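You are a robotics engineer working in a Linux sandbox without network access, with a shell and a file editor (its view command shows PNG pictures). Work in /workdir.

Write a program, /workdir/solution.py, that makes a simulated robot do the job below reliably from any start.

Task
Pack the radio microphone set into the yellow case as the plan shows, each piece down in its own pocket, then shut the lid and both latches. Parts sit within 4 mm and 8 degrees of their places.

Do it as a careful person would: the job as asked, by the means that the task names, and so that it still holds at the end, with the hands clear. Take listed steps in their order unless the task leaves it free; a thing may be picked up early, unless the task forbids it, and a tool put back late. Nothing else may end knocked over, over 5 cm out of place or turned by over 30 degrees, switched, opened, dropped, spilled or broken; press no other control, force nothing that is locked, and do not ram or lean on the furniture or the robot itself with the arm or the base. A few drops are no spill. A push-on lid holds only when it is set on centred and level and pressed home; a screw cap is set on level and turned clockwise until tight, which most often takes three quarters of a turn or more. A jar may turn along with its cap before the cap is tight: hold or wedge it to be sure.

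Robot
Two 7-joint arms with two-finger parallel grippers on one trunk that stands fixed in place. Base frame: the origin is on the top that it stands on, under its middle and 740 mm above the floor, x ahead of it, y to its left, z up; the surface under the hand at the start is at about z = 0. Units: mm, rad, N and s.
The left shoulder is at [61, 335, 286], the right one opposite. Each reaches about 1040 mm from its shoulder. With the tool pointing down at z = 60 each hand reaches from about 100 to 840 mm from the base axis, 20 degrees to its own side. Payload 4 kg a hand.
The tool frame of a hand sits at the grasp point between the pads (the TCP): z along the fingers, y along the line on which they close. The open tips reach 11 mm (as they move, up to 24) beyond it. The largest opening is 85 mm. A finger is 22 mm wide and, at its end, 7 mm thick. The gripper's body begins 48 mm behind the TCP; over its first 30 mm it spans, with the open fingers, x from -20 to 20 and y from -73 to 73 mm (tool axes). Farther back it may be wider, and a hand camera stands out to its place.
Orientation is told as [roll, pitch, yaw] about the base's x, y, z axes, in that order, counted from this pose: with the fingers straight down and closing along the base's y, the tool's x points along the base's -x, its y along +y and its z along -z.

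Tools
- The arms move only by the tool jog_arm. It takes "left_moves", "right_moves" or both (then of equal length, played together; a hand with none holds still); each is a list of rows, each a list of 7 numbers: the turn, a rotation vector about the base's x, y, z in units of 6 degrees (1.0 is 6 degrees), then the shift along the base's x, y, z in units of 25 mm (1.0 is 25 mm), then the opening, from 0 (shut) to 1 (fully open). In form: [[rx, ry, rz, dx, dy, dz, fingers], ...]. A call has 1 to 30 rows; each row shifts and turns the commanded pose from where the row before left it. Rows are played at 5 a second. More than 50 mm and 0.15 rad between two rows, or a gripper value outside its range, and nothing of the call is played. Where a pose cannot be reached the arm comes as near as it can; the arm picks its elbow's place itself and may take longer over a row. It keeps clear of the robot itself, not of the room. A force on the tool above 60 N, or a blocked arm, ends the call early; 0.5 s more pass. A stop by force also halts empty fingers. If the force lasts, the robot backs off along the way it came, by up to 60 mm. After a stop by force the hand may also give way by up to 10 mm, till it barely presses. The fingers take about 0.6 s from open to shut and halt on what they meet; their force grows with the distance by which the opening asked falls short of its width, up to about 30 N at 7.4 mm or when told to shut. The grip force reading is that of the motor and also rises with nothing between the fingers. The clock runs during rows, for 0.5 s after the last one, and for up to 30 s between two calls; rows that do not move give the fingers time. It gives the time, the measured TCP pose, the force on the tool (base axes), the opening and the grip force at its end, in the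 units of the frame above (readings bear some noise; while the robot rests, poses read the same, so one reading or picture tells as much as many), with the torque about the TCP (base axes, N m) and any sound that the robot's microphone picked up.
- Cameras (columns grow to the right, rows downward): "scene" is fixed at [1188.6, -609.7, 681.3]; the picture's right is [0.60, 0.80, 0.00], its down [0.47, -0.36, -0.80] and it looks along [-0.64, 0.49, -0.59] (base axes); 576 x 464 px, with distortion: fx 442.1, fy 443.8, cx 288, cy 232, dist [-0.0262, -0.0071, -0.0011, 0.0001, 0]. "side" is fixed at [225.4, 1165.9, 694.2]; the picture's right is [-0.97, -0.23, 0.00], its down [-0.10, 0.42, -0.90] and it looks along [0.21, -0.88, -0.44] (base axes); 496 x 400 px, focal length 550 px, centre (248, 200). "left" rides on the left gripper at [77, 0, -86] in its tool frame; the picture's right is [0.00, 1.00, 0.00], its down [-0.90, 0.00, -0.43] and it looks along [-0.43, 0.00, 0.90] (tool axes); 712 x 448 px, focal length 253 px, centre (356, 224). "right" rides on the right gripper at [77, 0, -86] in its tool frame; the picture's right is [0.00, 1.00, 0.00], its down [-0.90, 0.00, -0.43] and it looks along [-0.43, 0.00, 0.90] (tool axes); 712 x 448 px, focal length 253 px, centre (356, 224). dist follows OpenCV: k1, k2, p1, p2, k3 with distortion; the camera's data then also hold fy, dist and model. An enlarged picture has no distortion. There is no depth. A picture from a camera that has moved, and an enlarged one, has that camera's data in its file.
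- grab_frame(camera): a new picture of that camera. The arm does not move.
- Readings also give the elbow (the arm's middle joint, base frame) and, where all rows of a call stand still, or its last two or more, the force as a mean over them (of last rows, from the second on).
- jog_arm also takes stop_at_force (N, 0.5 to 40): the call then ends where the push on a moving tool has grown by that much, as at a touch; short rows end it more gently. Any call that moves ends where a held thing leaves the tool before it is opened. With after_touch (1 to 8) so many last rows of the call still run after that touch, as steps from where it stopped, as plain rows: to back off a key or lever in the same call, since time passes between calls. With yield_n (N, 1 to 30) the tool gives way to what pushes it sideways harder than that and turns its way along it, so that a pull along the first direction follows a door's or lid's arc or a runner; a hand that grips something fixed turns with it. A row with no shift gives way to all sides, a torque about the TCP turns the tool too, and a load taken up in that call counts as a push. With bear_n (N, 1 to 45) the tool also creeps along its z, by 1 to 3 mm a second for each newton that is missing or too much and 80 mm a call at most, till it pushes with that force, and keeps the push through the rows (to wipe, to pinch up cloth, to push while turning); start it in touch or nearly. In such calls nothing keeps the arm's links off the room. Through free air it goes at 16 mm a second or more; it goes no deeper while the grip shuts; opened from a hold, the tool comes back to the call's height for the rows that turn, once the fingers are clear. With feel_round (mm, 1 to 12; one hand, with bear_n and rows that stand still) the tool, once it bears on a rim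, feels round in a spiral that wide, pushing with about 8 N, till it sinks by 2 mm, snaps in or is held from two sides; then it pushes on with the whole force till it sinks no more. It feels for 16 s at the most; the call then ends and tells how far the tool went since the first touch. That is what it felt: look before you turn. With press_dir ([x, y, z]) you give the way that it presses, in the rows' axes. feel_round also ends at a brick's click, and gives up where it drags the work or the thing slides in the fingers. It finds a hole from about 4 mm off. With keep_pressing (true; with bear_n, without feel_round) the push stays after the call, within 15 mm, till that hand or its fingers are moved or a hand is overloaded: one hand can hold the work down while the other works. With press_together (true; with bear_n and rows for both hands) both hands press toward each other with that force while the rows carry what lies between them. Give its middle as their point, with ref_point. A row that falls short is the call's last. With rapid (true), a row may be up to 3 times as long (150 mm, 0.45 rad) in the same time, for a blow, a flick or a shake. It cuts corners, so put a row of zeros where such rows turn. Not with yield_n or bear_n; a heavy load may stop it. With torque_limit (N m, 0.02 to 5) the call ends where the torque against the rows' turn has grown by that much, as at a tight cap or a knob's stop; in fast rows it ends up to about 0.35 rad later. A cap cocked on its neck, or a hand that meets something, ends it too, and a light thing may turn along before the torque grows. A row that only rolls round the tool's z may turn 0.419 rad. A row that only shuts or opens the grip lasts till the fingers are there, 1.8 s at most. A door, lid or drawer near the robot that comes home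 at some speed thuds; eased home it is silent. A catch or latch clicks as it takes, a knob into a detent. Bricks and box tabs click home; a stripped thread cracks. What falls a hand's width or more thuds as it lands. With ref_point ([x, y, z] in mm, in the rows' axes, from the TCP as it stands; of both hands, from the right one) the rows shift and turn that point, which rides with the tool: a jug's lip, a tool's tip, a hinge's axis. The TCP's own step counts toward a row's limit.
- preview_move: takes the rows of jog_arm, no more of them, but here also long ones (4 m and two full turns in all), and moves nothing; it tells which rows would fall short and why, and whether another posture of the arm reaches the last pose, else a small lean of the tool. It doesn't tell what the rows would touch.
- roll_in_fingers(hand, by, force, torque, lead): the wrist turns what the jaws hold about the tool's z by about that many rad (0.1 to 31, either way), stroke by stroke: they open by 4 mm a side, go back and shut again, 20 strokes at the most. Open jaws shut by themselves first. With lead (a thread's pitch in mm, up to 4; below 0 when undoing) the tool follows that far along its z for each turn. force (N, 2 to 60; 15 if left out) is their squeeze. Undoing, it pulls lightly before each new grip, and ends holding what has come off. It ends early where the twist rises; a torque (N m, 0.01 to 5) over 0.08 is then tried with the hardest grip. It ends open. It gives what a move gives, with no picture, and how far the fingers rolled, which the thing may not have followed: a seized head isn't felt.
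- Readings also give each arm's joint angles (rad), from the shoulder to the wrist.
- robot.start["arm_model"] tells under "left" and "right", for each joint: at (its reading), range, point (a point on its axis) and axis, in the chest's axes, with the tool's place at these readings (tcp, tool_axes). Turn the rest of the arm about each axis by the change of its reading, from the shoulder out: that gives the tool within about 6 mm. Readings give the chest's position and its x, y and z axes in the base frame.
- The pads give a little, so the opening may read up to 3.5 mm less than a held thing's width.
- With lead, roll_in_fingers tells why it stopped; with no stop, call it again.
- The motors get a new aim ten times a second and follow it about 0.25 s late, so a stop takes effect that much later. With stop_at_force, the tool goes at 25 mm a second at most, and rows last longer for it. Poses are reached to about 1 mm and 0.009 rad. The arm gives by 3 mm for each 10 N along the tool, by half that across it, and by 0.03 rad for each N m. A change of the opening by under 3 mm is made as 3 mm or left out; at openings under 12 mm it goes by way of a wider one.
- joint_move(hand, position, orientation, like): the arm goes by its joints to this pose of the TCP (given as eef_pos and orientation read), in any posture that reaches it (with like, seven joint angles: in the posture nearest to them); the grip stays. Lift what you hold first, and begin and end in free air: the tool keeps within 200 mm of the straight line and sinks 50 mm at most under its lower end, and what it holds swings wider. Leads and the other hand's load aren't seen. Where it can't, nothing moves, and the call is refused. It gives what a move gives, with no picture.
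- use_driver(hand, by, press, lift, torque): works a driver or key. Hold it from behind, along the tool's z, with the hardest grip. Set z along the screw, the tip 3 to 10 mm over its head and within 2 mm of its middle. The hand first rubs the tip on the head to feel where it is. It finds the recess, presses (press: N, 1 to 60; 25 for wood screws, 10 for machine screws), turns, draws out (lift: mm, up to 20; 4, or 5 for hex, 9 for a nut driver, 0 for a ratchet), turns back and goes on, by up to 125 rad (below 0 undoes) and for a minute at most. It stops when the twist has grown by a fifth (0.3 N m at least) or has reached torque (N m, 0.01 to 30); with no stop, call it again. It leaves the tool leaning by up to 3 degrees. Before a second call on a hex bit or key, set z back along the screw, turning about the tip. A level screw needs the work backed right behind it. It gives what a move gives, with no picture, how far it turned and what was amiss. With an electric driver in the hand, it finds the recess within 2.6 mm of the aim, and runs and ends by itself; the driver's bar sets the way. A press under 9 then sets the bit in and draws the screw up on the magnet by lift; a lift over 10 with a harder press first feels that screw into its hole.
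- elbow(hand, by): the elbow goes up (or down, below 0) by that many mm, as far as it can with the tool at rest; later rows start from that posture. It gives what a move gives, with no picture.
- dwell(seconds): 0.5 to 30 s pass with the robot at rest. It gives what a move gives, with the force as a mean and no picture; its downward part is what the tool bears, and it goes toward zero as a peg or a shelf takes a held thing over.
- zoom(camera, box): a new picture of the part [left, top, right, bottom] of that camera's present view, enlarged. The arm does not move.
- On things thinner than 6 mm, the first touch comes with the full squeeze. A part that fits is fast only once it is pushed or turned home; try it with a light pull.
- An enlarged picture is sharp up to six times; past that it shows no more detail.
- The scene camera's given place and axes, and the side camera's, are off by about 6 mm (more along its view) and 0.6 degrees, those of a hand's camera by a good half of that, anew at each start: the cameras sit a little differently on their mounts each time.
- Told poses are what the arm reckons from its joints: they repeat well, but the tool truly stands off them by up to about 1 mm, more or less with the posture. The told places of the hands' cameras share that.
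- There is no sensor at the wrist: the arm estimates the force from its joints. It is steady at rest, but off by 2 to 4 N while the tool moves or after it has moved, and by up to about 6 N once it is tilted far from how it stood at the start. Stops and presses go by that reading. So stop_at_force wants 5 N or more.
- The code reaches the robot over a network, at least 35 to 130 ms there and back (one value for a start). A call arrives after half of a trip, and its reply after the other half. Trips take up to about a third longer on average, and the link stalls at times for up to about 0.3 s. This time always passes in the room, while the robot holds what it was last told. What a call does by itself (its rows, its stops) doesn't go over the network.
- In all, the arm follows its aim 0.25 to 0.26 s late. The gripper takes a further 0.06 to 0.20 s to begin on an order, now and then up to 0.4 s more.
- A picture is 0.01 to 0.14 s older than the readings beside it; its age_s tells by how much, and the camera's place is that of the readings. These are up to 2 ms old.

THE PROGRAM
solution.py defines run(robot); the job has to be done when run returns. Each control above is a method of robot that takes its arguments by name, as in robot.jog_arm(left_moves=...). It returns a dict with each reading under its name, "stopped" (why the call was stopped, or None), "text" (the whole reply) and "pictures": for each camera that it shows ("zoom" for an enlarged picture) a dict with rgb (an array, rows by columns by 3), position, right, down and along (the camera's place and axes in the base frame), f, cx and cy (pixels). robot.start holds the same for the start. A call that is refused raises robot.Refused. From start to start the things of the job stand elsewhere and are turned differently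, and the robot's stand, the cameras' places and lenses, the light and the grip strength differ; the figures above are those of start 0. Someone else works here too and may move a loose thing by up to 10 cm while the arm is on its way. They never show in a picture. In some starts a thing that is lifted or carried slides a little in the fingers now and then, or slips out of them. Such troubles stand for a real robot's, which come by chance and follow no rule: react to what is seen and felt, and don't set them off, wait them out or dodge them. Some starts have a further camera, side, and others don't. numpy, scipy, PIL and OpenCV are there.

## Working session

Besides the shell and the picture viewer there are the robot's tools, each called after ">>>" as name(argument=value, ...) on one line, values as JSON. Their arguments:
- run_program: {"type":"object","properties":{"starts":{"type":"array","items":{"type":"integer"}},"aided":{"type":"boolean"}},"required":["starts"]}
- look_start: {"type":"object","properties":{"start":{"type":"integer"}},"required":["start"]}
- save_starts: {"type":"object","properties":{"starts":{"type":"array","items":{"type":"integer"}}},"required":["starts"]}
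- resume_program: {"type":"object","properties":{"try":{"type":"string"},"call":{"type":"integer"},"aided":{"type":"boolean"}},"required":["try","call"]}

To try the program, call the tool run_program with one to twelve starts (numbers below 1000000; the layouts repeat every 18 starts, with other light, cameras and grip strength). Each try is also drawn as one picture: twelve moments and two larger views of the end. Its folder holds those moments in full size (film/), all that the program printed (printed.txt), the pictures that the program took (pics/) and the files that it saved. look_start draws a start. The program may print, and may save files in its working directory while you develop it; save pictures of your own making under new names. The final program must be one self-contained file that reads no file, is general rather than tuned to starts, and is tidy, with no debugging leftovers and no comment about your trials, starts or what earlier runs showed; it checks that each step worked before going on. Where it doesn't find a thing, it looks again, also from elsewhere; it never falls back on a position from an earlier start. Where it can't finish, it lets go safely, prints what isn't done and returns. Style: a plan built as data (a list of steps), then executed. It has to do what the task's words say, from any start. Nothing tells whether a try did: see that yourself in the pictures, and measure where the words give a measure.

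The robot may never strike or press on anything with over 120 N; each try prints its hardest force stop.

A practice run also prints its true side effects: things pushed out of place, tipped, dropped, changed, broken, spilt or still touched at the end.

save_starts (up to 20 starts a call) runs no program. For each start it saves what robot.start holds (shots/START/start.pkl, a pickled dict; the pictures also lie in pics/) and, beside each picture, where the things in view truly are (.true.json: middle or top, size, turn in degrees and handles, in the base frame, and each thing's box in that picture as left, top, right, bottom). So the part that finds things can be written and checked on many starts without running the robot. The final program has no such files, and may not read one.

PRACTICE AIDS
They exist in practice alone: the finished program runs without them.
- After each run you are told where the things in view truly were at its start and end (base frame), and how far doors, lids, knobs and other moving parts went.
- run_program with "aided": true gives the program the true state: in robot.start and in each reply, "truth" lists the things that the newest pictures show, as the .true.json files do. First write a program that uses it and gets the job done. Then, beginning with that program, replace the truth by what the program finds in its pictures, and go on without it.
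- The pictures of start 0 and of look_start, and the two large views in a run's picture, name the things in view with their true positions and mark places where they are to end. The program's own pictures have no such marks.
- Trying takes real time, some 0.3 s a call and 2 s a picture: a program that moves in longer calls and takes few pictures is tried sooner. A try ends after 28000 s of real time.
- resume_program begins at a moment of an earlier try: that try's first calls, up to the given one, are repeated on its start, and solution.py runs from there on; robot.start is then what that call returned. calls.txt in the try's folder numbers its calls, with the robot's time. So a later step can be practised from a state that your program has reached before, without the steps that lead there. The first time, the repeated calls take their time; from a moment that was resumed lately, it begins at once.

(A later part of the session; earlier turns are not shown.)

```bash
cd /workdir && cat src/i_workplace.py src/j_packing.py
```

```text
# ---------------------------------------------------------------- getting about and looking round

SAFE_HEIGHT = 400.0     # above the open lid and the plan
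SEARCH_RADIUS = 720.0   # how far from the case pieces are looked for


class Workplace:
    """The two hands and what they have seen. One hand works while the other is parked."""

    def __init__(self, robot):
        self.robot = robot
        self.hands = [Hand(robot, side) for side in ("left", "right")]
        self.scene = Scene()
        self.wanted = {pocket: pocket.kinds[0] for pocket in POCKETS}
        self.spots = []     # places on the table where pieces have stood
        self.dice = np.random.default_rng(1)

    def other(self, hand):
        return self.hands[hand is self.hands[0]]

    def solids(self, hand, without=None):
        other = self.other(hand)
        return self.scene.solids(without) + other.arm.solids(other.joints, other.opening)

    def blockers(self, hand, without=None):
        """What can hide something from a hand's camera."""
        return Solids(self.solids(hand, without) + hand.arm.solids(hand.joints, hand.opening)[:3])

    def travel(self, hand, goal):
        """Takes a hand, with what it holds, to a pose by a clear route."""
        load = hand.load
        spheres = load_spheres(load, hand.held, hand.opening) if load else hand_spheres(max(hand.opening, hand.grip))
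        route = Space(hand.arm, self.solids(hand, load)).route(hand.joints, hand.aim, goal, spheres, loaded=bool(load))
        if route is None:
            raise Setback(f"the {hand.side} hand has no clear way")
        hand.go(*route.poses, stride=34.0 if load else ROW_SHIFT)

    def park(self, hand):
        if np.linalg.norm(hand.aim[:3] - hand.park[:3]) > 15:
            self.travel(hand, hand.park)
        if np.abs(hand.joints - hand.arm.posture(hand.park)).max() > 0.4:
            hand.jump(hand.park)

    def visit(self, points, worth, heights, near, hands=None, facing=UP, suits=lambda pose: True):
        """Takes a hand to where it best sees these points; gives the hand and how well it sees each."""
        options = []
        for hand in hands or self.hands:
            solids = self.scene.solids() + self.other(hand).parked
            space, blockers = Space(hand.arm, solids), Solids([*solids, hand.arm.base])
            count = 700
            aims = points[self.dice.choice(len(points), count, p=worth / worth.sum())]
            height = self.dice.uniform(*heights, count)
            poses = np.c_[aims[:, :2] + facing[:2] * height[:, None] + self.dice.normal(0, 0.4, (count, 2)) * height[:, None], height,
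                          np.zeros(count), self.dice.uniform(-0.45, 0.5, count), self.dice.uniform(-np.pi, np.pi, count)]
            links, stretch = space.arm_gaps(poses)
            poses = poses[(links > 25) & (stretch > 260) & (stretch < 700) & np.array([suits(pose) for pose in poses])][:130]
            for pose in poses[space.gaps(poses, hand_spheres(FULL_OPENING)) > 35] if len(poses) else []:
                shares = hand.shares(pose, points, facing, near, blockers)
                gain = shares @ worth / (1 + np.linalg.norm(pose[:3] - hand.aim[:3]) / 3000)
                options.append((gain, hand, pose, shares, space))
        for gain, hand, pose, shares, space in sorted(options, key=lambda option: -option[0])[:15]:
            route = gain > 0 and space.route(hand.joints, hand.aim, pose, hand_spheres(FULL_OPENING), detours=25)
            if route:
                self.park(self.other(hand))
                hand.grip = FULL_OPENING
                hand.go(*route.poses)
                return hand, shares
        raise Setback("no hand gets a view of the place")

    def empty_pockets(self):
        return [pocket for pocket in POCKETS if all(piece.pocket is not pocket for piece in self.scene.pieces)]

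    def loose(self):
        return [piece for piece in self.scene.pieces if not piece.pocket]

    def missing(self):
        """The kinds of piece that are neither packed nor seen on the table."""
        kinds = list(THE_SET)
        for piece in self.scene.pieces:
            kinds.remove(piece.kind)
        return kinds

    def raise_hands(self):
        for hand in self.hands:
            if np.linalg.norm(hand.aim[:3] - hand.park[:3]) < 15:
                continue
            reach = hand.aim[:2] - hand.arm.shoulder[:2]
            high = np.r_[hand.arm.shoulder[:2] + reach * min(1, 440 / np.linalg.norm(reach)), SAFE_HEIGHT + 50, hand.aim[3:]]
            for goal in (np.r_[hand.aim[:2], max(hand.aim[2], SAFE_HEIGHT - 20), hand.aim[3:]], high):
                hand.play(eased(hand.aim, goal, ROW_SHIFT))
                hand.aim = hand.pose
            if hand.pose[2] < SAFE_HEIGHT - 30 or not hand.jump(shifted(hand.park, 60 * UP)):
                raise Setback(f"the {hand.side} arm cannot take up its working posture")
            hand.go(np.r_[hand.park[:5], hand.aim[5]])

    def find_case(self):
        """Finds the case and the plan roughly from all cameras, then the case from above."""
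        pictures = [hand.first_picture for hand in self.hands]
        pictures += [Picture(shot) for name, shot in self.robot.start["pictures"].items() if name not in ("left", "right")]
        pictures += [hand.look() for hand in self.hands]
        self.scene.case = Case(locate(pictures, case_marks(), (400, 0), 800)[1])
        self.scene.board = locate(pictures, board_marks(), (400, 0), 900)[1]
        points = self.scene.case.frame([(pocket.x, pocket.y, FOAM_TOP) for pocket in POCKETS])
        hand, _ = self.visit(points, np.ones(len(points)), (SAFE_HEIGHT - 15, SAFE_HEIGHT + 30), 450)
        frame = hunt_case(hand.look(), self.scene.case.frame.origin, 250, POCKETS)
        if frame is None:
            raise Setback("the case is not in sight")
        self.scene.case.frame = frame

    def calibrate_cameras(self):
        """Finds how each hand's camera truly sits, from views of the empty case."""
        case = self.scene.case
        points = case.frame([(pocket.x, pocket.y, FOAM_TOP) for pocket in POCKETS])
        pictures = {}
        for hand in sorted(self.hands, key=lambda hand: np.linalg.norm(hand.aim[:3] - case.frame.origin)):
            yaws = []
            for heights in ((250, 330), (150, 200), (150, 200)):
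                self.visit(points, np.ones(len(points)), heights, 260, [hand],
                           suits=lambda pose: all(abs(wrap(pose[5] - yaw)) > 1.2 for yaw in yaws))
                yaws.append(hand.aim[5])
                pictures.setdefault(hand, []).append(hand.look(points.mean(0), 170))
        frame, mounts, found = calibrate(case.frame, list(pictures.values()))
        if found.support < 0.45:
            self.find_case()
            raise Setback("the views of the case do not agree")
        case.frame = frame
        for hand, mount in zip(pictures, mounts):
            hand.mount = mount

    def read_plan(self):
        """Reads from the plan which of two like pieces goes where."""
        pairs = [pocket for pocket in POCKETS if len(pocket.kinds) > 1]
        sheet = sheet_frame(self.scene.board)
        points = self.scene.board(np.concatenate([patch(pocket) for pocket in POCKETS]))
        hand, _ = self.visit(points + 6 * sheet.axes[:, 2], np.ones(len(points)), (250, SAFE_HEIGHT), 500, facing=sheet.axes[:, 2])
        picture = hand.look(points.mean(0), 250)
        score, board = locate([picture], board_marks(), self.scene.board.origin, 200)
        board, found = refine(picture, sheet_edges, board, (6, 6, 0, 0, 0, 0.04), reaches=(8, 5, 3))
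        if score < 0.3 or found.support < 0.35:
            raise Setback("the plan is not in sight")
        self.scene.board = board
        for pocket in pairs:
            pixels = picture.project(board(patch(pocket)))
            self.wanted[pocket] = max(pocket.kinds, key=lambda kind: sample(picture.channel(kind.tint), pixels).mean())
        if len({self.wanted[pocket] for pocket in pairs}) < len(pairs):
            raise Setback("the plan cannot be read")

    def notice(self, hand, picture):
        """Takes a closer look at whatever in a picture could be a missing piece, and keeps what is one."""
        for tint in ("red", "blue", "green", "orange", "gold", "pale"):
            for point in hints(picture, tint):
                kinds = {kind for kind in self.missing() if kind.tint == tint or kind is TIN and tint == "pale"}
                blockers = self.blockers(hand)
                if not kinds or np.linalg.norm(point - self.scene.case.frame.origin) > SEARCH_RADIUS:
                    continue
                if blockers.clearance(point[None, None], 0)[0] < 6 or blockers.hide(picture.camera.origin, point[None])[0]:
                    continue
                guesses = {kind: match(picture, kind, point, 30 if kind.size[0] > 100 else 20, blockers) for kind in kinds}
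                for kind, guess in sorted(guesses.items(), key=lambda pair: -pair[1].score):
                    if guess.score < LIKELY + 0.1 * (tint == "pale") or guess.shown < 0.75 or self.identify(hand, kind, guess.frame):
                        break

    def identify(self, hand, kind, guess):
        """Keeps a piece if an enlarged picture shows it, with its print, where it is guessed to be."""
        picture = hand.look(guess.origin, max(kind.size) / 2 + 25)
        score, frame, shown = match(picture, kind, guess.origin, 12, self.blockers(hand))
        ahead, back = read_label(picture, kind, frame) if kind.text else (1, 0)
        if score < SURE or shown < 0.75 or max(ahead, back) < 0.45:
            return False
        self.scene.pieces.append(Piece(kind, frame @ Frame.flat(0, 0, np.pi * (back > ahead))))
        self.spots.append(frame.origin * (1, 1, 0))
        return True

    def survey(self, around=None, reach=SEARCH_RADIUS, views=8):
        """Looks over the table, from where it shows most that is not yet seen, till no piece is missing."""
        around = self.scene.case.frame.origin if around is None else around
        steps = np.linspace(-reach, reach, 31)
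        cells = np.array([(around[0] + x, around[1] + y, 40) for x in steps for y in steps if np.hypot(x, y) < reach])
        unseen = np.exp(-2 * (np.linalg.norm(cells - around, axis=1) / reach) ** 2)
        for _ in range(views):
            if not self.missing():
                return
            gaps = Solids(self.scene.solids()[1:]).clearance(cells[:, None], 0, far=500)
            hand, shares = self.visit(cells, unseen * (gaps > 15) * np.exp(-(gaps / 200) ** 2), (230, SAFE_HEIGHT), 430)
            self.notice(hand, hand.look())
            unseen = unseen * (1 - 0.9 * shares)
        if self.missing():
            raise Setback("not found: " + ", ".join(kind.name for kind in self.missing()))

    def review(self, hand, picture):
        """Follows the loose pieces that a picture shows; False if one is not where it was thought to be."""
        steady = True
        for piece in self.loose():
            blockers = self.blockers(hand, piece)
            distance = np.linalg.norm(piece.frame.origin - picture.camera.origin)
            if distance > 330 or judge(picture, piece_edges(piece.kind), piece.frame, blockers).shown < 0.55:
                continue
            start = search(picture, piece_edges(piece.kind), [piece.frame], 9, 3, blockers)[0][1]
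            found = settle(picture, piece.kind, start, blockers)
            if found.score > SURE:
                steady &= np.linalg.norm(found.frame.origin - piece.frame.origin) < 8
                piece.frame = found.frame
            elif found.shown > 0.8:
                self.scene.pieces.remove(piece)
                steady = False
        if not steady:
            self.notice(hand, picture)
        return steady
# ---------------------------------------------------------------- packing

FOAM_SQUEEZE = 6.0      # how far a windshield is squashed to hold it


class NoRoom(Setback):
    """No hand can move the piece as things stand."""


class Packer(Workplace):
    def choose(self, pieces, targets, awkward=False):
        """The cheapest transfer of one of the pieces that an arm can go through, with the route to it, or None."""
        options = []
        for piece, hand in itertools.product(pieces, self.hands):
            solids = self.scene.solids(piece) + self.other(hand).parked
            idle = np.linalg.norm(hand.aim[:3] - hand.park[:3]) < 15
            options += [(cost + idle, transfer, solids) for cost, transfer in transfers(hand, solids, piece, targets, awkward)]
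        for _, transfer, solids in sorted(options, key=lambda option: option[0])[:25]:
            route = rehearse(transfer, solids)
            if route:
                return transfer, route
        return None

    def take(self, transfer, route):
        """Goes over the piece, looks at it anew, grips it and lifts it."""
        hand, piece, grasp = transfer[:3]
        self.park(self.other(hand))
        hand.grip = transfer.opening
        hand.go(*route.poses)
        picture = hand.look()
        if not self.review(hand, picture):
            raise Setback("something on the table has moved")
        if judge(picture, piece_edges(piece.kind), piece.frame, self.blockers(hand, piece)).score < SURE:
            self.scene.pieces.remove(piece)
            raise Setback(f"the {piece.kind.name} is not where it was")
        pose = hand.near(taking(piece, grasp))
        hover = shifted(pose, HOVER * transfer.rise)
        hand.go(shifted(pose, 45 * transfer.rise))
        if hand.feel(pose) > 4:
            hand.go(hover, stride=20)
            raise Setback(f"the fingers touched something at the {piece.kind.name}")
        soft = piece.kind is WINDSHIELD
        hand.fingers(grasp.width - FOAM_SQUEEZE if soft else 0)
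        if not -4 - soft * FOAM_SQUEEZE < hand.opening - grasp.width < 2.5:
            hand.fingers(transfer.opening)
            hand.go(hover, stride=20)
            raise Setback(f"the fingers missed the {piece.kind.name}")
        hand.load, hand.held = piece, grasp.frame.inverse()
        hand.go(hover, stride=20)

    def watch_load(self, hand):
        """Sees how the piece lies in the fingers; gives the picture."""
        picture = hand.look()
        found = see_held(picture, hand.load.kind, hand.held)
        if found.score < LIKELY:
            raise Setback(f"the {hand.load.kind.name} is not seen in the fingers")
        hand.held = found.frame
        hand.load.frame = hand.tool @ hand.held
        return picture

    def follow_case(self, hand, picture):
        """Sees where the open case stands."""
        case, empty, blockers = self.scene.case, self.empty_pockets(), self.blockers(hand)
        frame = see_case(picture, case.frame, empty, blockers) or hunt_case(picture, case.frame.origin, 130, empty)
        if frame is None:
            raise Setback("the case is not where it was")
        case.frame = frame

    def let_go(self, hand, width):
        """Opens the fingers a little and draws them up clear of the piece."""
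        piece, hand.load = hand.load, None
        hand.fingers(width + LET_GO)
        hand.go(shifted(hand.aim, HOVER * UP), stride=25)
        return piece

    def insert(self, transfer, pocket):
        """Carries the piece over its pocket, lines it up by sight and lowers it till it sits."""
        hand, piece, grasp, target = transfer[:4]
        case, kind = self.scene.case, piece.kind
        place = case.frame.inverse() @ target.frame
        depth = FOAM_TOP + 6 - (place.origin[2] - kind.size[2] / 2)

        def aimed():
            put = putting(target._replace(frame=case.frame @ place), hand.held.inverse(), grasp.width)
            stroke = (put, over(put, kind, target))
            if stroke_costs(Space(hand.arm, self.solids(hand, piece)), [stroke], grasp.width + LET_GO, -1)[0] == np.inf:
                raise Setback(f"the {kind.name} has slid too far in the fingers")
            return hand.near(put)

        self.travel(hand, over(aimed(), kind, target))
        self.follow_case(hand, self.watch_load(hand))
        self.travel(hand, over(aimed(), kind, target))
        hand.go(shifted(aimed(), depth * UP), stride=20)
        for _ in range(4):
            self.follow_case(hand, self.watch_load(hand))
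            put = aimed()
            hand.go(shifted(put, depth * UP), stride=10, within=0.8)
            if hand.feel(shifted(put, -1.0 * UP)) < 5:
                break
            hand.go(shifted(put, depth * UP), stride=10)
        else:
            raise Setback(f"the {kind.name} does not go into the {pocket.name}")
        self.let_go(hand, grasp.width)
        piece.pocket, piece.seat = pocket, place
        picture = hand.look()
        self.follow_case(hand, picture)
        if not self.sits(hand, picture, piece):
            self.scene.pieces.remove(piece)
            raise Setback(f"the {kind.name} does not sit in the {pocket.name}")

    def sits(self, hand, picture, piece):
        """Whether the picture shows a piece down in its pocket."""
        place = self.scene.case.frame @ piece.seat
        found = settle(picture, piece.kind, place, self.blockers(hand, piece), (1.5, 1.5, 3, 0.03, 0.03, 0.03))
        self.last_seen = found
        return found.score > LIKELY and np.linalg.norm(found.frame.origin - place.origin) < 4

    def pack(self, pocket):
        if pocket not in self.empty_pockets():
            return
        self.survey()
        pieces = [piece for piece in self.loose() if piece.kind is self.wanted[pocket]]
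        targets = seats(self.scene.case.frame, pocket)
        chosen = self.choose(pieces, targets) or self.choose(pieces, targets, awkward=True)
        if chosen is None:
            raise NoRoom(f"no hand has room for the {self.wanted[pocket].name}")
        self.take(*chosen)
        self.insert(chosen[0], pocket)

    def check_pockets(self):
        """Sees each piece in its pocket once more."""
        for _ in range(1):
            unseen = [piece for piece in self.scene.pieces if piece.pocket]
            points = np.array([self.scene.case.frame(piece.seat((0, 0, piece.kind.size[2] / 2 + 3))) for piece in unseen])
            hand, _ = self.visit(points, np.ones(len(points)), (200, 300), 300)
            picture = hand.look(points.mean(0), 170)
            self.follow_case(hand, picture)
            for piece in unseen:
                self.sits(hand, picture, piece)

    def recover(self):
        pass
```

```bash
cd /workdir && cat src/k_closing.py src/z_plan.py dev/x1.py dev/debug.py dev/watches.py dev/build.py
```

```text
# ---------------------------------------------------------------- lid and latches

TAB_WIDTH, LATCH_WIDTH = 70.0, 36.0
LID_TOP = RIM + LID_DEPTH
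LATCH_RAISED = np.radians(25)
HOLD_DOWN, MOST_PUSH = 35.0, 47.0


class Job(Packer):
    def over_case(self, point, side=1):
        """The pose at a point of the case frame with the fingers down, closing along the hinge."""
        frame = self.scene.case.frame
        return np.r_[frame(point), 0, 0, frame.yaw + side * np.pi / 2]

    def reach(self, hands, path_for, opening, ignoring):
        """Takes a hand to the start of a path that it can follow; path_for(side) gives it for either turn of the wrist."""
        for hand, side in itertools.product(hands, (1, -1)):
            path, other = path_for(side), self.other(hand)
            solids = self.solids(hand) if other.holding else self.scene.solids() + other.parked
            route = Space(hand.arm, solids).route(hand.joints, hand.aim, path[0], hand_spheres(max(opening, hand.opening)))
            if route:
                path = [np.r_[pose[:5], route.poses[-1][5]] for pose in path]
                room = Space(hand.arm, [solid for solid in solids if solid.name != ignoring])
                if room.trace(route.joints, path) is not None:
                    if not other.holding:
                        self.park(other)
                    hand.grip = opening
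                    hand.go(*route.poses)
                    return hand, side
        raise Setback("no hand gets there")

    def tab_path(self, angle, side):
        angles = np.linspace(self.scene.case.lid, angle, int(abs(angle - self.scene.case.lid) / 0.06) + 2)
        arc = [self.over_case(lid_frame(a)((0, -269.6, 26)) + 7 * UP, side) for a in angles]
        return [shifted(arc[0], 45 * UP), *arc]

    def swing_lid(self, angle):
        """Pinches the lid's tab and leads the lid round to an angle."""
        case = self.scene.case
        hand, side = self.reach(self.hands, lambda side: self.tab_path(angle, side), FULL_OPENING, "lid")
        above, *arc = map(hand.near, self.tab_path(angle, side))
        touched = hand.feel(arc[0]) > 4
        if not touched:
            hand.fingers(TAB_WIDTH - 6)
        if touched or abs(hand.opening - TAB_WIDTH) > 3:
            hand.fingers(FULL_OPENING)
            hand.go(above, stride=20)
            raise Setback("the fingers missed the lid's tab")
        through = hand.play(np.array(arc[1:-2] if angle == 0 else arc[1:]))
        if through and angle == 0:
            through = hand.feel(arc[-1]) < 14
        case.lid = angle if through else np.arctan2(*(case.frame.local(hand.pose[:3])[:0:-1] - (RIM + 7, 125)) * (1, -1)) - 0.096
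        hand.fingers(FULL_OPENING)
        hand.go(shifted(hand.aim, 50 * UP), stride=25)
        if not through:
            raise Setback("the lid did not go all the way")
        return hand

    def see_shut_case(self, hands=None):
        case = self.scene.case
        points = case.frame(oblong(0, 0, LID_TOP + 8, 330, 250))
        hand, _ = self.visit(points, np.ones(4), (300, 380), 400, hands)
        picture = hand.look()
        frames = [case.frame @ Frame.flat(0, 0, yaw) for yaw in np.radians(np.arange(-6, 7, 2))]
        frame = search(picture, shut_case_edges, frames, 24, 4)[0][1]
        frame, found = refine(picture, shut_case_edges, frame, (4, 4, 0, 0, 0, 0.03))
        if found.support < 0.5:
            raise Setback("the case does not look shut")
        case.frame = frame

    def shut_lid(self):
        if self.scene.case.lid > 0:
            self.swing_lid(0)
        self.see_shut_case()

    def latch_path(self, x, side):
        angles = np.linspace(self.scene.case.latches[x], LATCH_RAISED, 10)
        arc = [self.over_case(latch_frame(x, a)((0, -17, 54)) + 12 * UP, side) for a in angles]
        return [np.r_[arc[0][:2], 160, arc[0][3:]], *arc]

    def raise_latch(self, x):
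        """Pinches an open latch and turns it up against the lid's rim."""
        case = self.scene.case
        if case.latches[x] <= LATCH_RAISED:
            return
        hand, side = self.reach(self.hands, lambda side: self.latch_path(x, side), LATCH_WIDTH + 20, "latch")
        above, *arc = map(hand.near, self.latch_path(x, side))
        hand.go(shifted(arc[0], 45 * UP))
        through = hand.feel(arc[0]) < 4
        if through:
            hand.fingers(LATCH_WIDTH - 6)
            through = abs(hand.opening - LATCH_WIDTH) < 3 and hand.play(np.array(arc[1:]))
        hand.fingers(LATCH_WIDTH + 20)
        hand.go(np.r_[hand.aim[:2], above[2:]], stride=25)
        if not through:
            raise Setback("the fingers missed the latch")
        case.latches[x] = LATCH_RAISED

    def hold_lid(self):
        """Has one hand bear on the lid, so that the case stays put; gives the other hand."""
        if not any(hand.holding for hand in self.hands):
            opening = FULL_OPENING / 2
            height = LID_TOP + tip_reach(opening)
            hand, side = self.reach(self.hands[::-1], lambda side: [self.over_case((0, 50, height + z), side) for z in (40, 0)], opening, None)
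            hand.go(shifted(hand.aim, -28 * UP), stride=15)
            hand.feel(shifted(hand.aim, -20 * UP))
            if abs(hand.pose[2] - height) > 6:
                hand.go(shifted(hand.aim, 40 * UP), stride=20)
                raise Setback("the lid is not down")
            hand.play(np.tile(hand.aim, (5, 1)), bear_n=HOLD_DOWN, keep_pressing=True)
            hand.holding = True
        return next(hand for hand in self.hands if not hand.holding)

    def press_latch(self, x):
        """Presses a raised latch home with the shut fingers, in short steps, till it clicks."""
        case = self.scene.case

        def path(side):
            return [self.over_case((x, y, z), side) for y, z in ((-196, 160), (-196, 88), (-178, 88))]

        hand, side = self.reach([self.hold_lid()], path, 0.0, "latch")
        above, back, touch = map(hand.near, path(side))
        hand.go(back, stride=25)
        rest = hand.force
        hand.play(eased(back, touch, 8))
        inward = case.frame.axes[:, 1]
        for _ in range(14):
            hand.play(np.linspace(hand.aim, shifted(hand.aim, 3 * inward), 3)[1:])
            if "click" in hand.heard or hand.stopped or (rest - hand.force) @ inward > MOST_PUSH:
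                break
        clicked = "click" in hand.heard
        hand.go(back, above, stride=25)
        if not clicked:
            raise Setback("the latch did not click")
        case.latches[x] = 0.0

    def withdraw(self):
        for hand in sorted(self.hands, key=lambda hand: hand.holding):
            if hand.holding:
                hand.holding, hand.aim = False, hand.pose
                goal = shifted(hand.aim, 60 * UP)
                hand.play(eased(hand.aim, goal, 20))
                hand.go(goal, stride=20)
            self.park(hand)
# ---------------------------------------------------------------- the plan

Step = namedtuple("Step", "name action arguments tries", defaults=((), 3))


def make_plan(job):
    return [
        Step("raise the hands", job.raise_hands),
        Step("find the case", job.find_case),
        Step("calibrate the hand cameras", job.calibrate_cameras),
        Step("read the plan", job.read_plan),
        Step("find the pieces", job.survey),
        *(Step(f"fill the {pocket.name}", job.pack, (pocket,), 4) for pocket in POCKETS),
        Step("check the pockets", job.check_pockets),
        Step("shut the lid", job.shut_lid),
        *(Step(f"raise the {name} latch", job.raise_latch, (x,)) for name, x in (("left", -100.0), ("right", 100.0))),
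        *(Step(f"press the {name} latch home", job.press_latch, (x,)) for name, x in (("left", -100.0), ("right", 100.0))),
        Step("take the hands clear", job.withdraw),
    ]


def run(robot):
    job = Job(robot)
    plan = make_plan(job)
    for index, step in enumerate(plan):
        for _ in range(step.tries):
            try:
                step.action(*step.arguments)
                break
            except Setback as setback:
                print(f"{step.name}: {setback}")
                if any(hand.load for hand in job.hands):
                    return
        else:
            print("Not done:", ", ".join(later.name for later in plan[index:]))
            return
    print("The set is packed, and the lid and both latches are shut.")
def run(robot):
    j=_restore(robot,'011_start4',52)
    j.scene.pieces.append(Piece(RECEIVER,on_table(RECEIVER,643,-338,np.radians(126))))
    for p in POCKETS: j.pack(p)
    j.check_pockets()
    for a in (80,60,45,100):
        h=j.swing_lid(np.radians(a)); robot.dwell(seconds=4); r=robot.grab_frame(camera='scene'); _log('lid',a,[(t.get('now')) for t in r['truth'] if 'lid' in t['name']])
    for s in make_plan(j)[-6:]: s.action(*s.arguments)
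# ================= development wrapper
import pickle as _pk, time as _time, traceback as _tb, functools as _ft
_N={'radio receiver':RECEIVER,'mains adapter':ADAPTER,'lapel tin':TIN,'red belt pack':RED_PACK,'blue belt pack':BLUE_PACK,'spare cell':CELL,'windshield':WINDSHIELD,'red vocal microphone':RED_MIC,'blue vocal microphone':BLUE_MIC}
class _D: pics=[]; truth=[]; t=0; calls=0; job=None; stack=[]
_LOG=open('log.txt','w')
def _log(*a): print(f'[{_D.calls} {_D.t:.0f}s]',*a,flush=True,file=_LOG)
class _R:
    def __init__(s,r): s.r=r; s.start=r.start; s.Refused=r.Refused; _D.truth=r.start.get('truth') or []
    def __getattr__(s,n):
        f=getattr(s.r,n)
        def g(**k):
            try: d=f(**k)
            except s.r.Refused as e: _log('REFUSED',n,e); raise
            _D.calls+=1; _D.t=d.get('time_s',_D.t)
            if d.get('truth') and n in('grab_frame','zoom'): _D.truth=d['truth']
            if d.get('stopped') and 'as much as was asked' not in d['stopped']: _log('  STOP',n,d['stopped'][:200])
            if d.get('heard'): _log('  HEARD',d['heard'])
            return d
        return g
_look=Hand.look
def _look2(self,*a,**k):
    p=_look(self,*a,**k)
    _D.pics.append(dict(jpg=cv2.imencode('.png',p.rgb)[1],position=p.told.origin,right=p.told.axes[:,0],down=p.told.axes[:,1],along=p.told.axes[:,2],f=p.focal[0],cx=p.centre[0]+.5,cy=p.centre[1]+.5,tcp=p.tool.origin,R=p.tool.axes,opening=p.opening,cam=self.side,truth=_D.truth,tag=_D.stack[-1] if _D.stack else '',call=_D.calls,mount=(self.mount.origin,self.mount.axes),state=_state()))
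    p.index=len(_D.pics)-1
    return p
Hand.look=_look2
def _state():
    j=_D.job
    if not j: return None
    s=j.scene; F=lambda f: None if f is None else (f.origin,f.axes)
    return dict(case=F(s.case and s.case.frame),lid=s.case and s.case.lid,board=F(s.board),pieces=[(p.kind.name,F(p.frame),POCKETS.index(p.pocket) if p.pocket else None,F(p.seat)) for p in s.pieces],mounts=[F(h.mount) for h in j.hands],joints=[h.joints for h in j.hands],aims=[h.aim for h in j.hands],spots=list(j.spots))
def _vs(kind,frame):
    c=[t for t in _D.truth if _N.get(t['name']) is kind]
    if not c or frame is None: return ''
    t=min(c,key=lambda t:np.linalg.norm(frame.origin-t['centre']))
    return f"err {(frame.origin-t['centre']).round(1)} {np.degrees(wrap(frame.yaw-np.radians(t['yaw']))):.1f} tilt {t.get('tilt')}"
def _case(f):
    t=[t for t in _D.truth if t['name']=='yellow case']
    return f"case {f.origin[:2].round(1)} {np.degrees(f.yaw):.2f}"+(f" err {(f.origin-t[0]['centre'])[:2].round(1)} {np.degrees(wrap(f.yaw-np.radians(t[0]['yaw']))):.1f}" if t else '')
def _watch(owner,name,show=None,quiet=False):
    get=(lambda:owner[name]) if isinstance(owner,dict) else (lambda:getattr(owner,name))
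    try: f=get()
    except (KeyError,AttributeError): return
    def g(*a,**k):
        if a and isinstance(a[0],Workplace): _D.job=a[0]
        _D.stack.append(name); t0=_time.process_time()
        try: r=f(*a,**k)
        except Setback as e:
            if not getattr(e,'told',0): _log(name,'SETBACK',e); e.told=1
            raise
        finally: _D.stack.pop()
        m=show(r,*a,**k) if show else ''
        if m is not None and not quiet: _log(name,m,f'cpu {_time.process_time()-t0:.1f}' if _time.process_time()-t0>1.5 else '')
        return r
    owner.__setitem__(name,g) if isinstance(owner,dict) else setattr(owner,name,g)
_G=globals()
exec(open('/workdir/dev/watches.py').read())
_run=run
def run(robot):
    try:
        if 'arm_model' in robot.start: _pk.dump(robot.start,open('start.pkl','wb'))
        _run(_R(robot))
    except Exception: print(_tb.format_exc())
    finally: _pk.dump(_D.pics,open('pics.pkl','wb')); _log('END cpu',round(_time.process_time()),'pics',len(_D.pics))

def _restore(robot,run,index):
    import os
    d=_pk.load(open(f'/workdir/runs/{run}/pics.pkl','rb'))[index]; st=d['state']
    p=f'/workdir/runs/{run}/start.pkl'; robot.start=_pk.load(open(p if os.path.exists(p) else f"/workdir/shots/{run.split('start')[1]}/start.pkl",'rb')); _pk.dump(robot.start,open('start.pkl','wb'))
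    j=Job(robot); _D.job=j; r=robot.dwell(seconds=.5); _D.calls=d['call']+1; s=j.scene
    s.case=Case(Frame(*st['case'])); s.case.lid=st['lid']; s.board=Frame(*st['board'])
    for n,f,pk,se in st['pieces']:
        p=Piece(next(k for k in THE_SET if k.name==n),Frame(*f)); s.pieces.append(p)
        if pk is not None: p.pocket=POCKETS[pk]; p.seat=Frame(*se)
    j.spots=[np.array(t['centre'])*(1,1,0) for t in robot.start.get('truth') or [] if t['name'] in _N] if 'spots' not in st else st['spots']
    for h,m,a in zip(j.hands,st['mounts'],st['aims']): h.mount=Frame(*m); h.aim=a; h.read(r); h.grip=h.opening if h.opening<84 else 85.
    return j
_watch(Workplace,'raise_hands',lambda r,s:[h.joints.round(1).tolist() for h in s.hands])
_watch(Workplace,'find_case',lambda r,s:_case(s.scene.case.frame))
_watch(Workplace,'calibrate_cameras',lambda r,s:_case(s.scene.case.frame)+str([(h.mount.origin.round(1).tolist(),np.degrees(Rotation.from_matrix(h.mount.axes).as_rotvec()).round(2).tolist()) for h in s.hands]))
_watch(_G,'calibrate',lambda r,*a:f'support {r[2].support:.2f} {r[2].count}')
_watch(Workplace,'read_plan',lambda r,s:f'{s.scene.board.origin.round()} {np.degrees(s.scene.board.yaw):.1f} '+str([(t['centre'],t['yaw']) for t in _D.truth if 'plan' in t['name']])+str(all(k is p.kinds[0] for p,k in s.wanted.items())))
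_watch(Workplace,'visit',lambda r,s,*a,**k:f'{r[0].side} {r[0].aim[:3].round()} {np.degrees(r[0].aim[4:]).round()} share {r[1].mean():.2f}')
_watch(Workplace,'survey',lambda r,s,*a,**k:'')
_watch(Workplace,'notice',quiet=True)
_watch(Workplace,'identify',quiet=True)
_watch(_G,'match',lambda r,p,k,*a,**kw:f'  #{getattr(p,"index","")} {k.name} {r.score:.2f} {r.frame.origin.round() if r.frame else None} {_vs(k,r.frame)}' if _D.stack[-1]!='notice' else None)
def _inv(r,p,k,h):
    d=h.inverse()@r.frame if 0 else r.frame@h.inverse()
    return f'  #{p.index} {k.name} {r.score:.2f} shown {r.shown:.2f} moved {(r.frame.origin-h.origin).round(1)} {np.degrees(Rotation.from_matrix(d.axes).as_rotvec()).round(1)} {_vs(k,p.tool@r.frame)}'
_watch(_G,'see_held',_inv)
_watch(Packer,'choose',lambda r,*a,**k:r and f'{r[0].piece.kind.name} {r[0].hand.side} {r[1].poses[-1][:3].round()} {np.degrees(r[1].poses[-1][3:]).round()} w{r[0].grasp.width} twist {r[0].grasp.twist:.1f} tcost {r[0].target.cost} legs {len(r[1].poses)}' or 'NONE')
_watch(Packer,'take',quiet=True)
_watch(Packer,'insert',quiet=True)
_watch(Packer,'follow_case',lambda r,s,*a:'  '+_case(s.scene.case.frame))
_watch(Packer,'sits',lambda r,s,h,p,pc:f'  #{p.index} {r} {pc.kind.name} {s.last_seen.score:.2f} shown {s.last_seen.shown:.2f} {(s.scene.case.frame@pc.seat).local(s.last_seen.frame.origin).round(1)} seat-'+_vs(pc.kind,s.scene.case.frame@pc.seat))
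_watch(Workplace,'review',lambda r,s,h,p:f'  #{p.index} {r} '+str([(q.kind.name[-5:],_vs(q.kind,q.frame)[4:-7]) for q in s.loose() if np.linalg.norm(q.frame.origin[:2]-h.aim[:2])<70]))
_watch(Hand,'feel',lambda r,h,p,*a,**k:f'  short {r:.1f} {(h.pose-p)[:3].round(1)} F {h.force}')
_watch(Hand,'fingers',lambda r,h,o:f'  {o:.0f} -> {h.opening}' if o<h.opening-1.5 else None)
for _n in('swing_lid','raise_latch','press_latch','hold_lid','withdraw','check_pockets'): _watch(Job,_n)
_watch(Job,'see_shut_case',lambda r,s,*a:_case(s.scene.case.frame))
_watch(_G,'read_label',lambda r,*a:f'  {np.round(r,2)}')
import glob,sys
src='\n\n'.join(open(f).read().rstrip('\n')+'\n' for f in sorted(glob.glob('/workdir/src/*.py')))
src=src.replace("import Rotation\n\n\n#","import Rotation\n\n#")
for extra in sys.argv[1:]: src+='\n\n'+open('/workdir/dev/'+extra+'.py').read()
compile(src,'solution.py','exec'); open('/workdir/solution.py','w').write(src); print(len(src.splitlines()),'lines')
```

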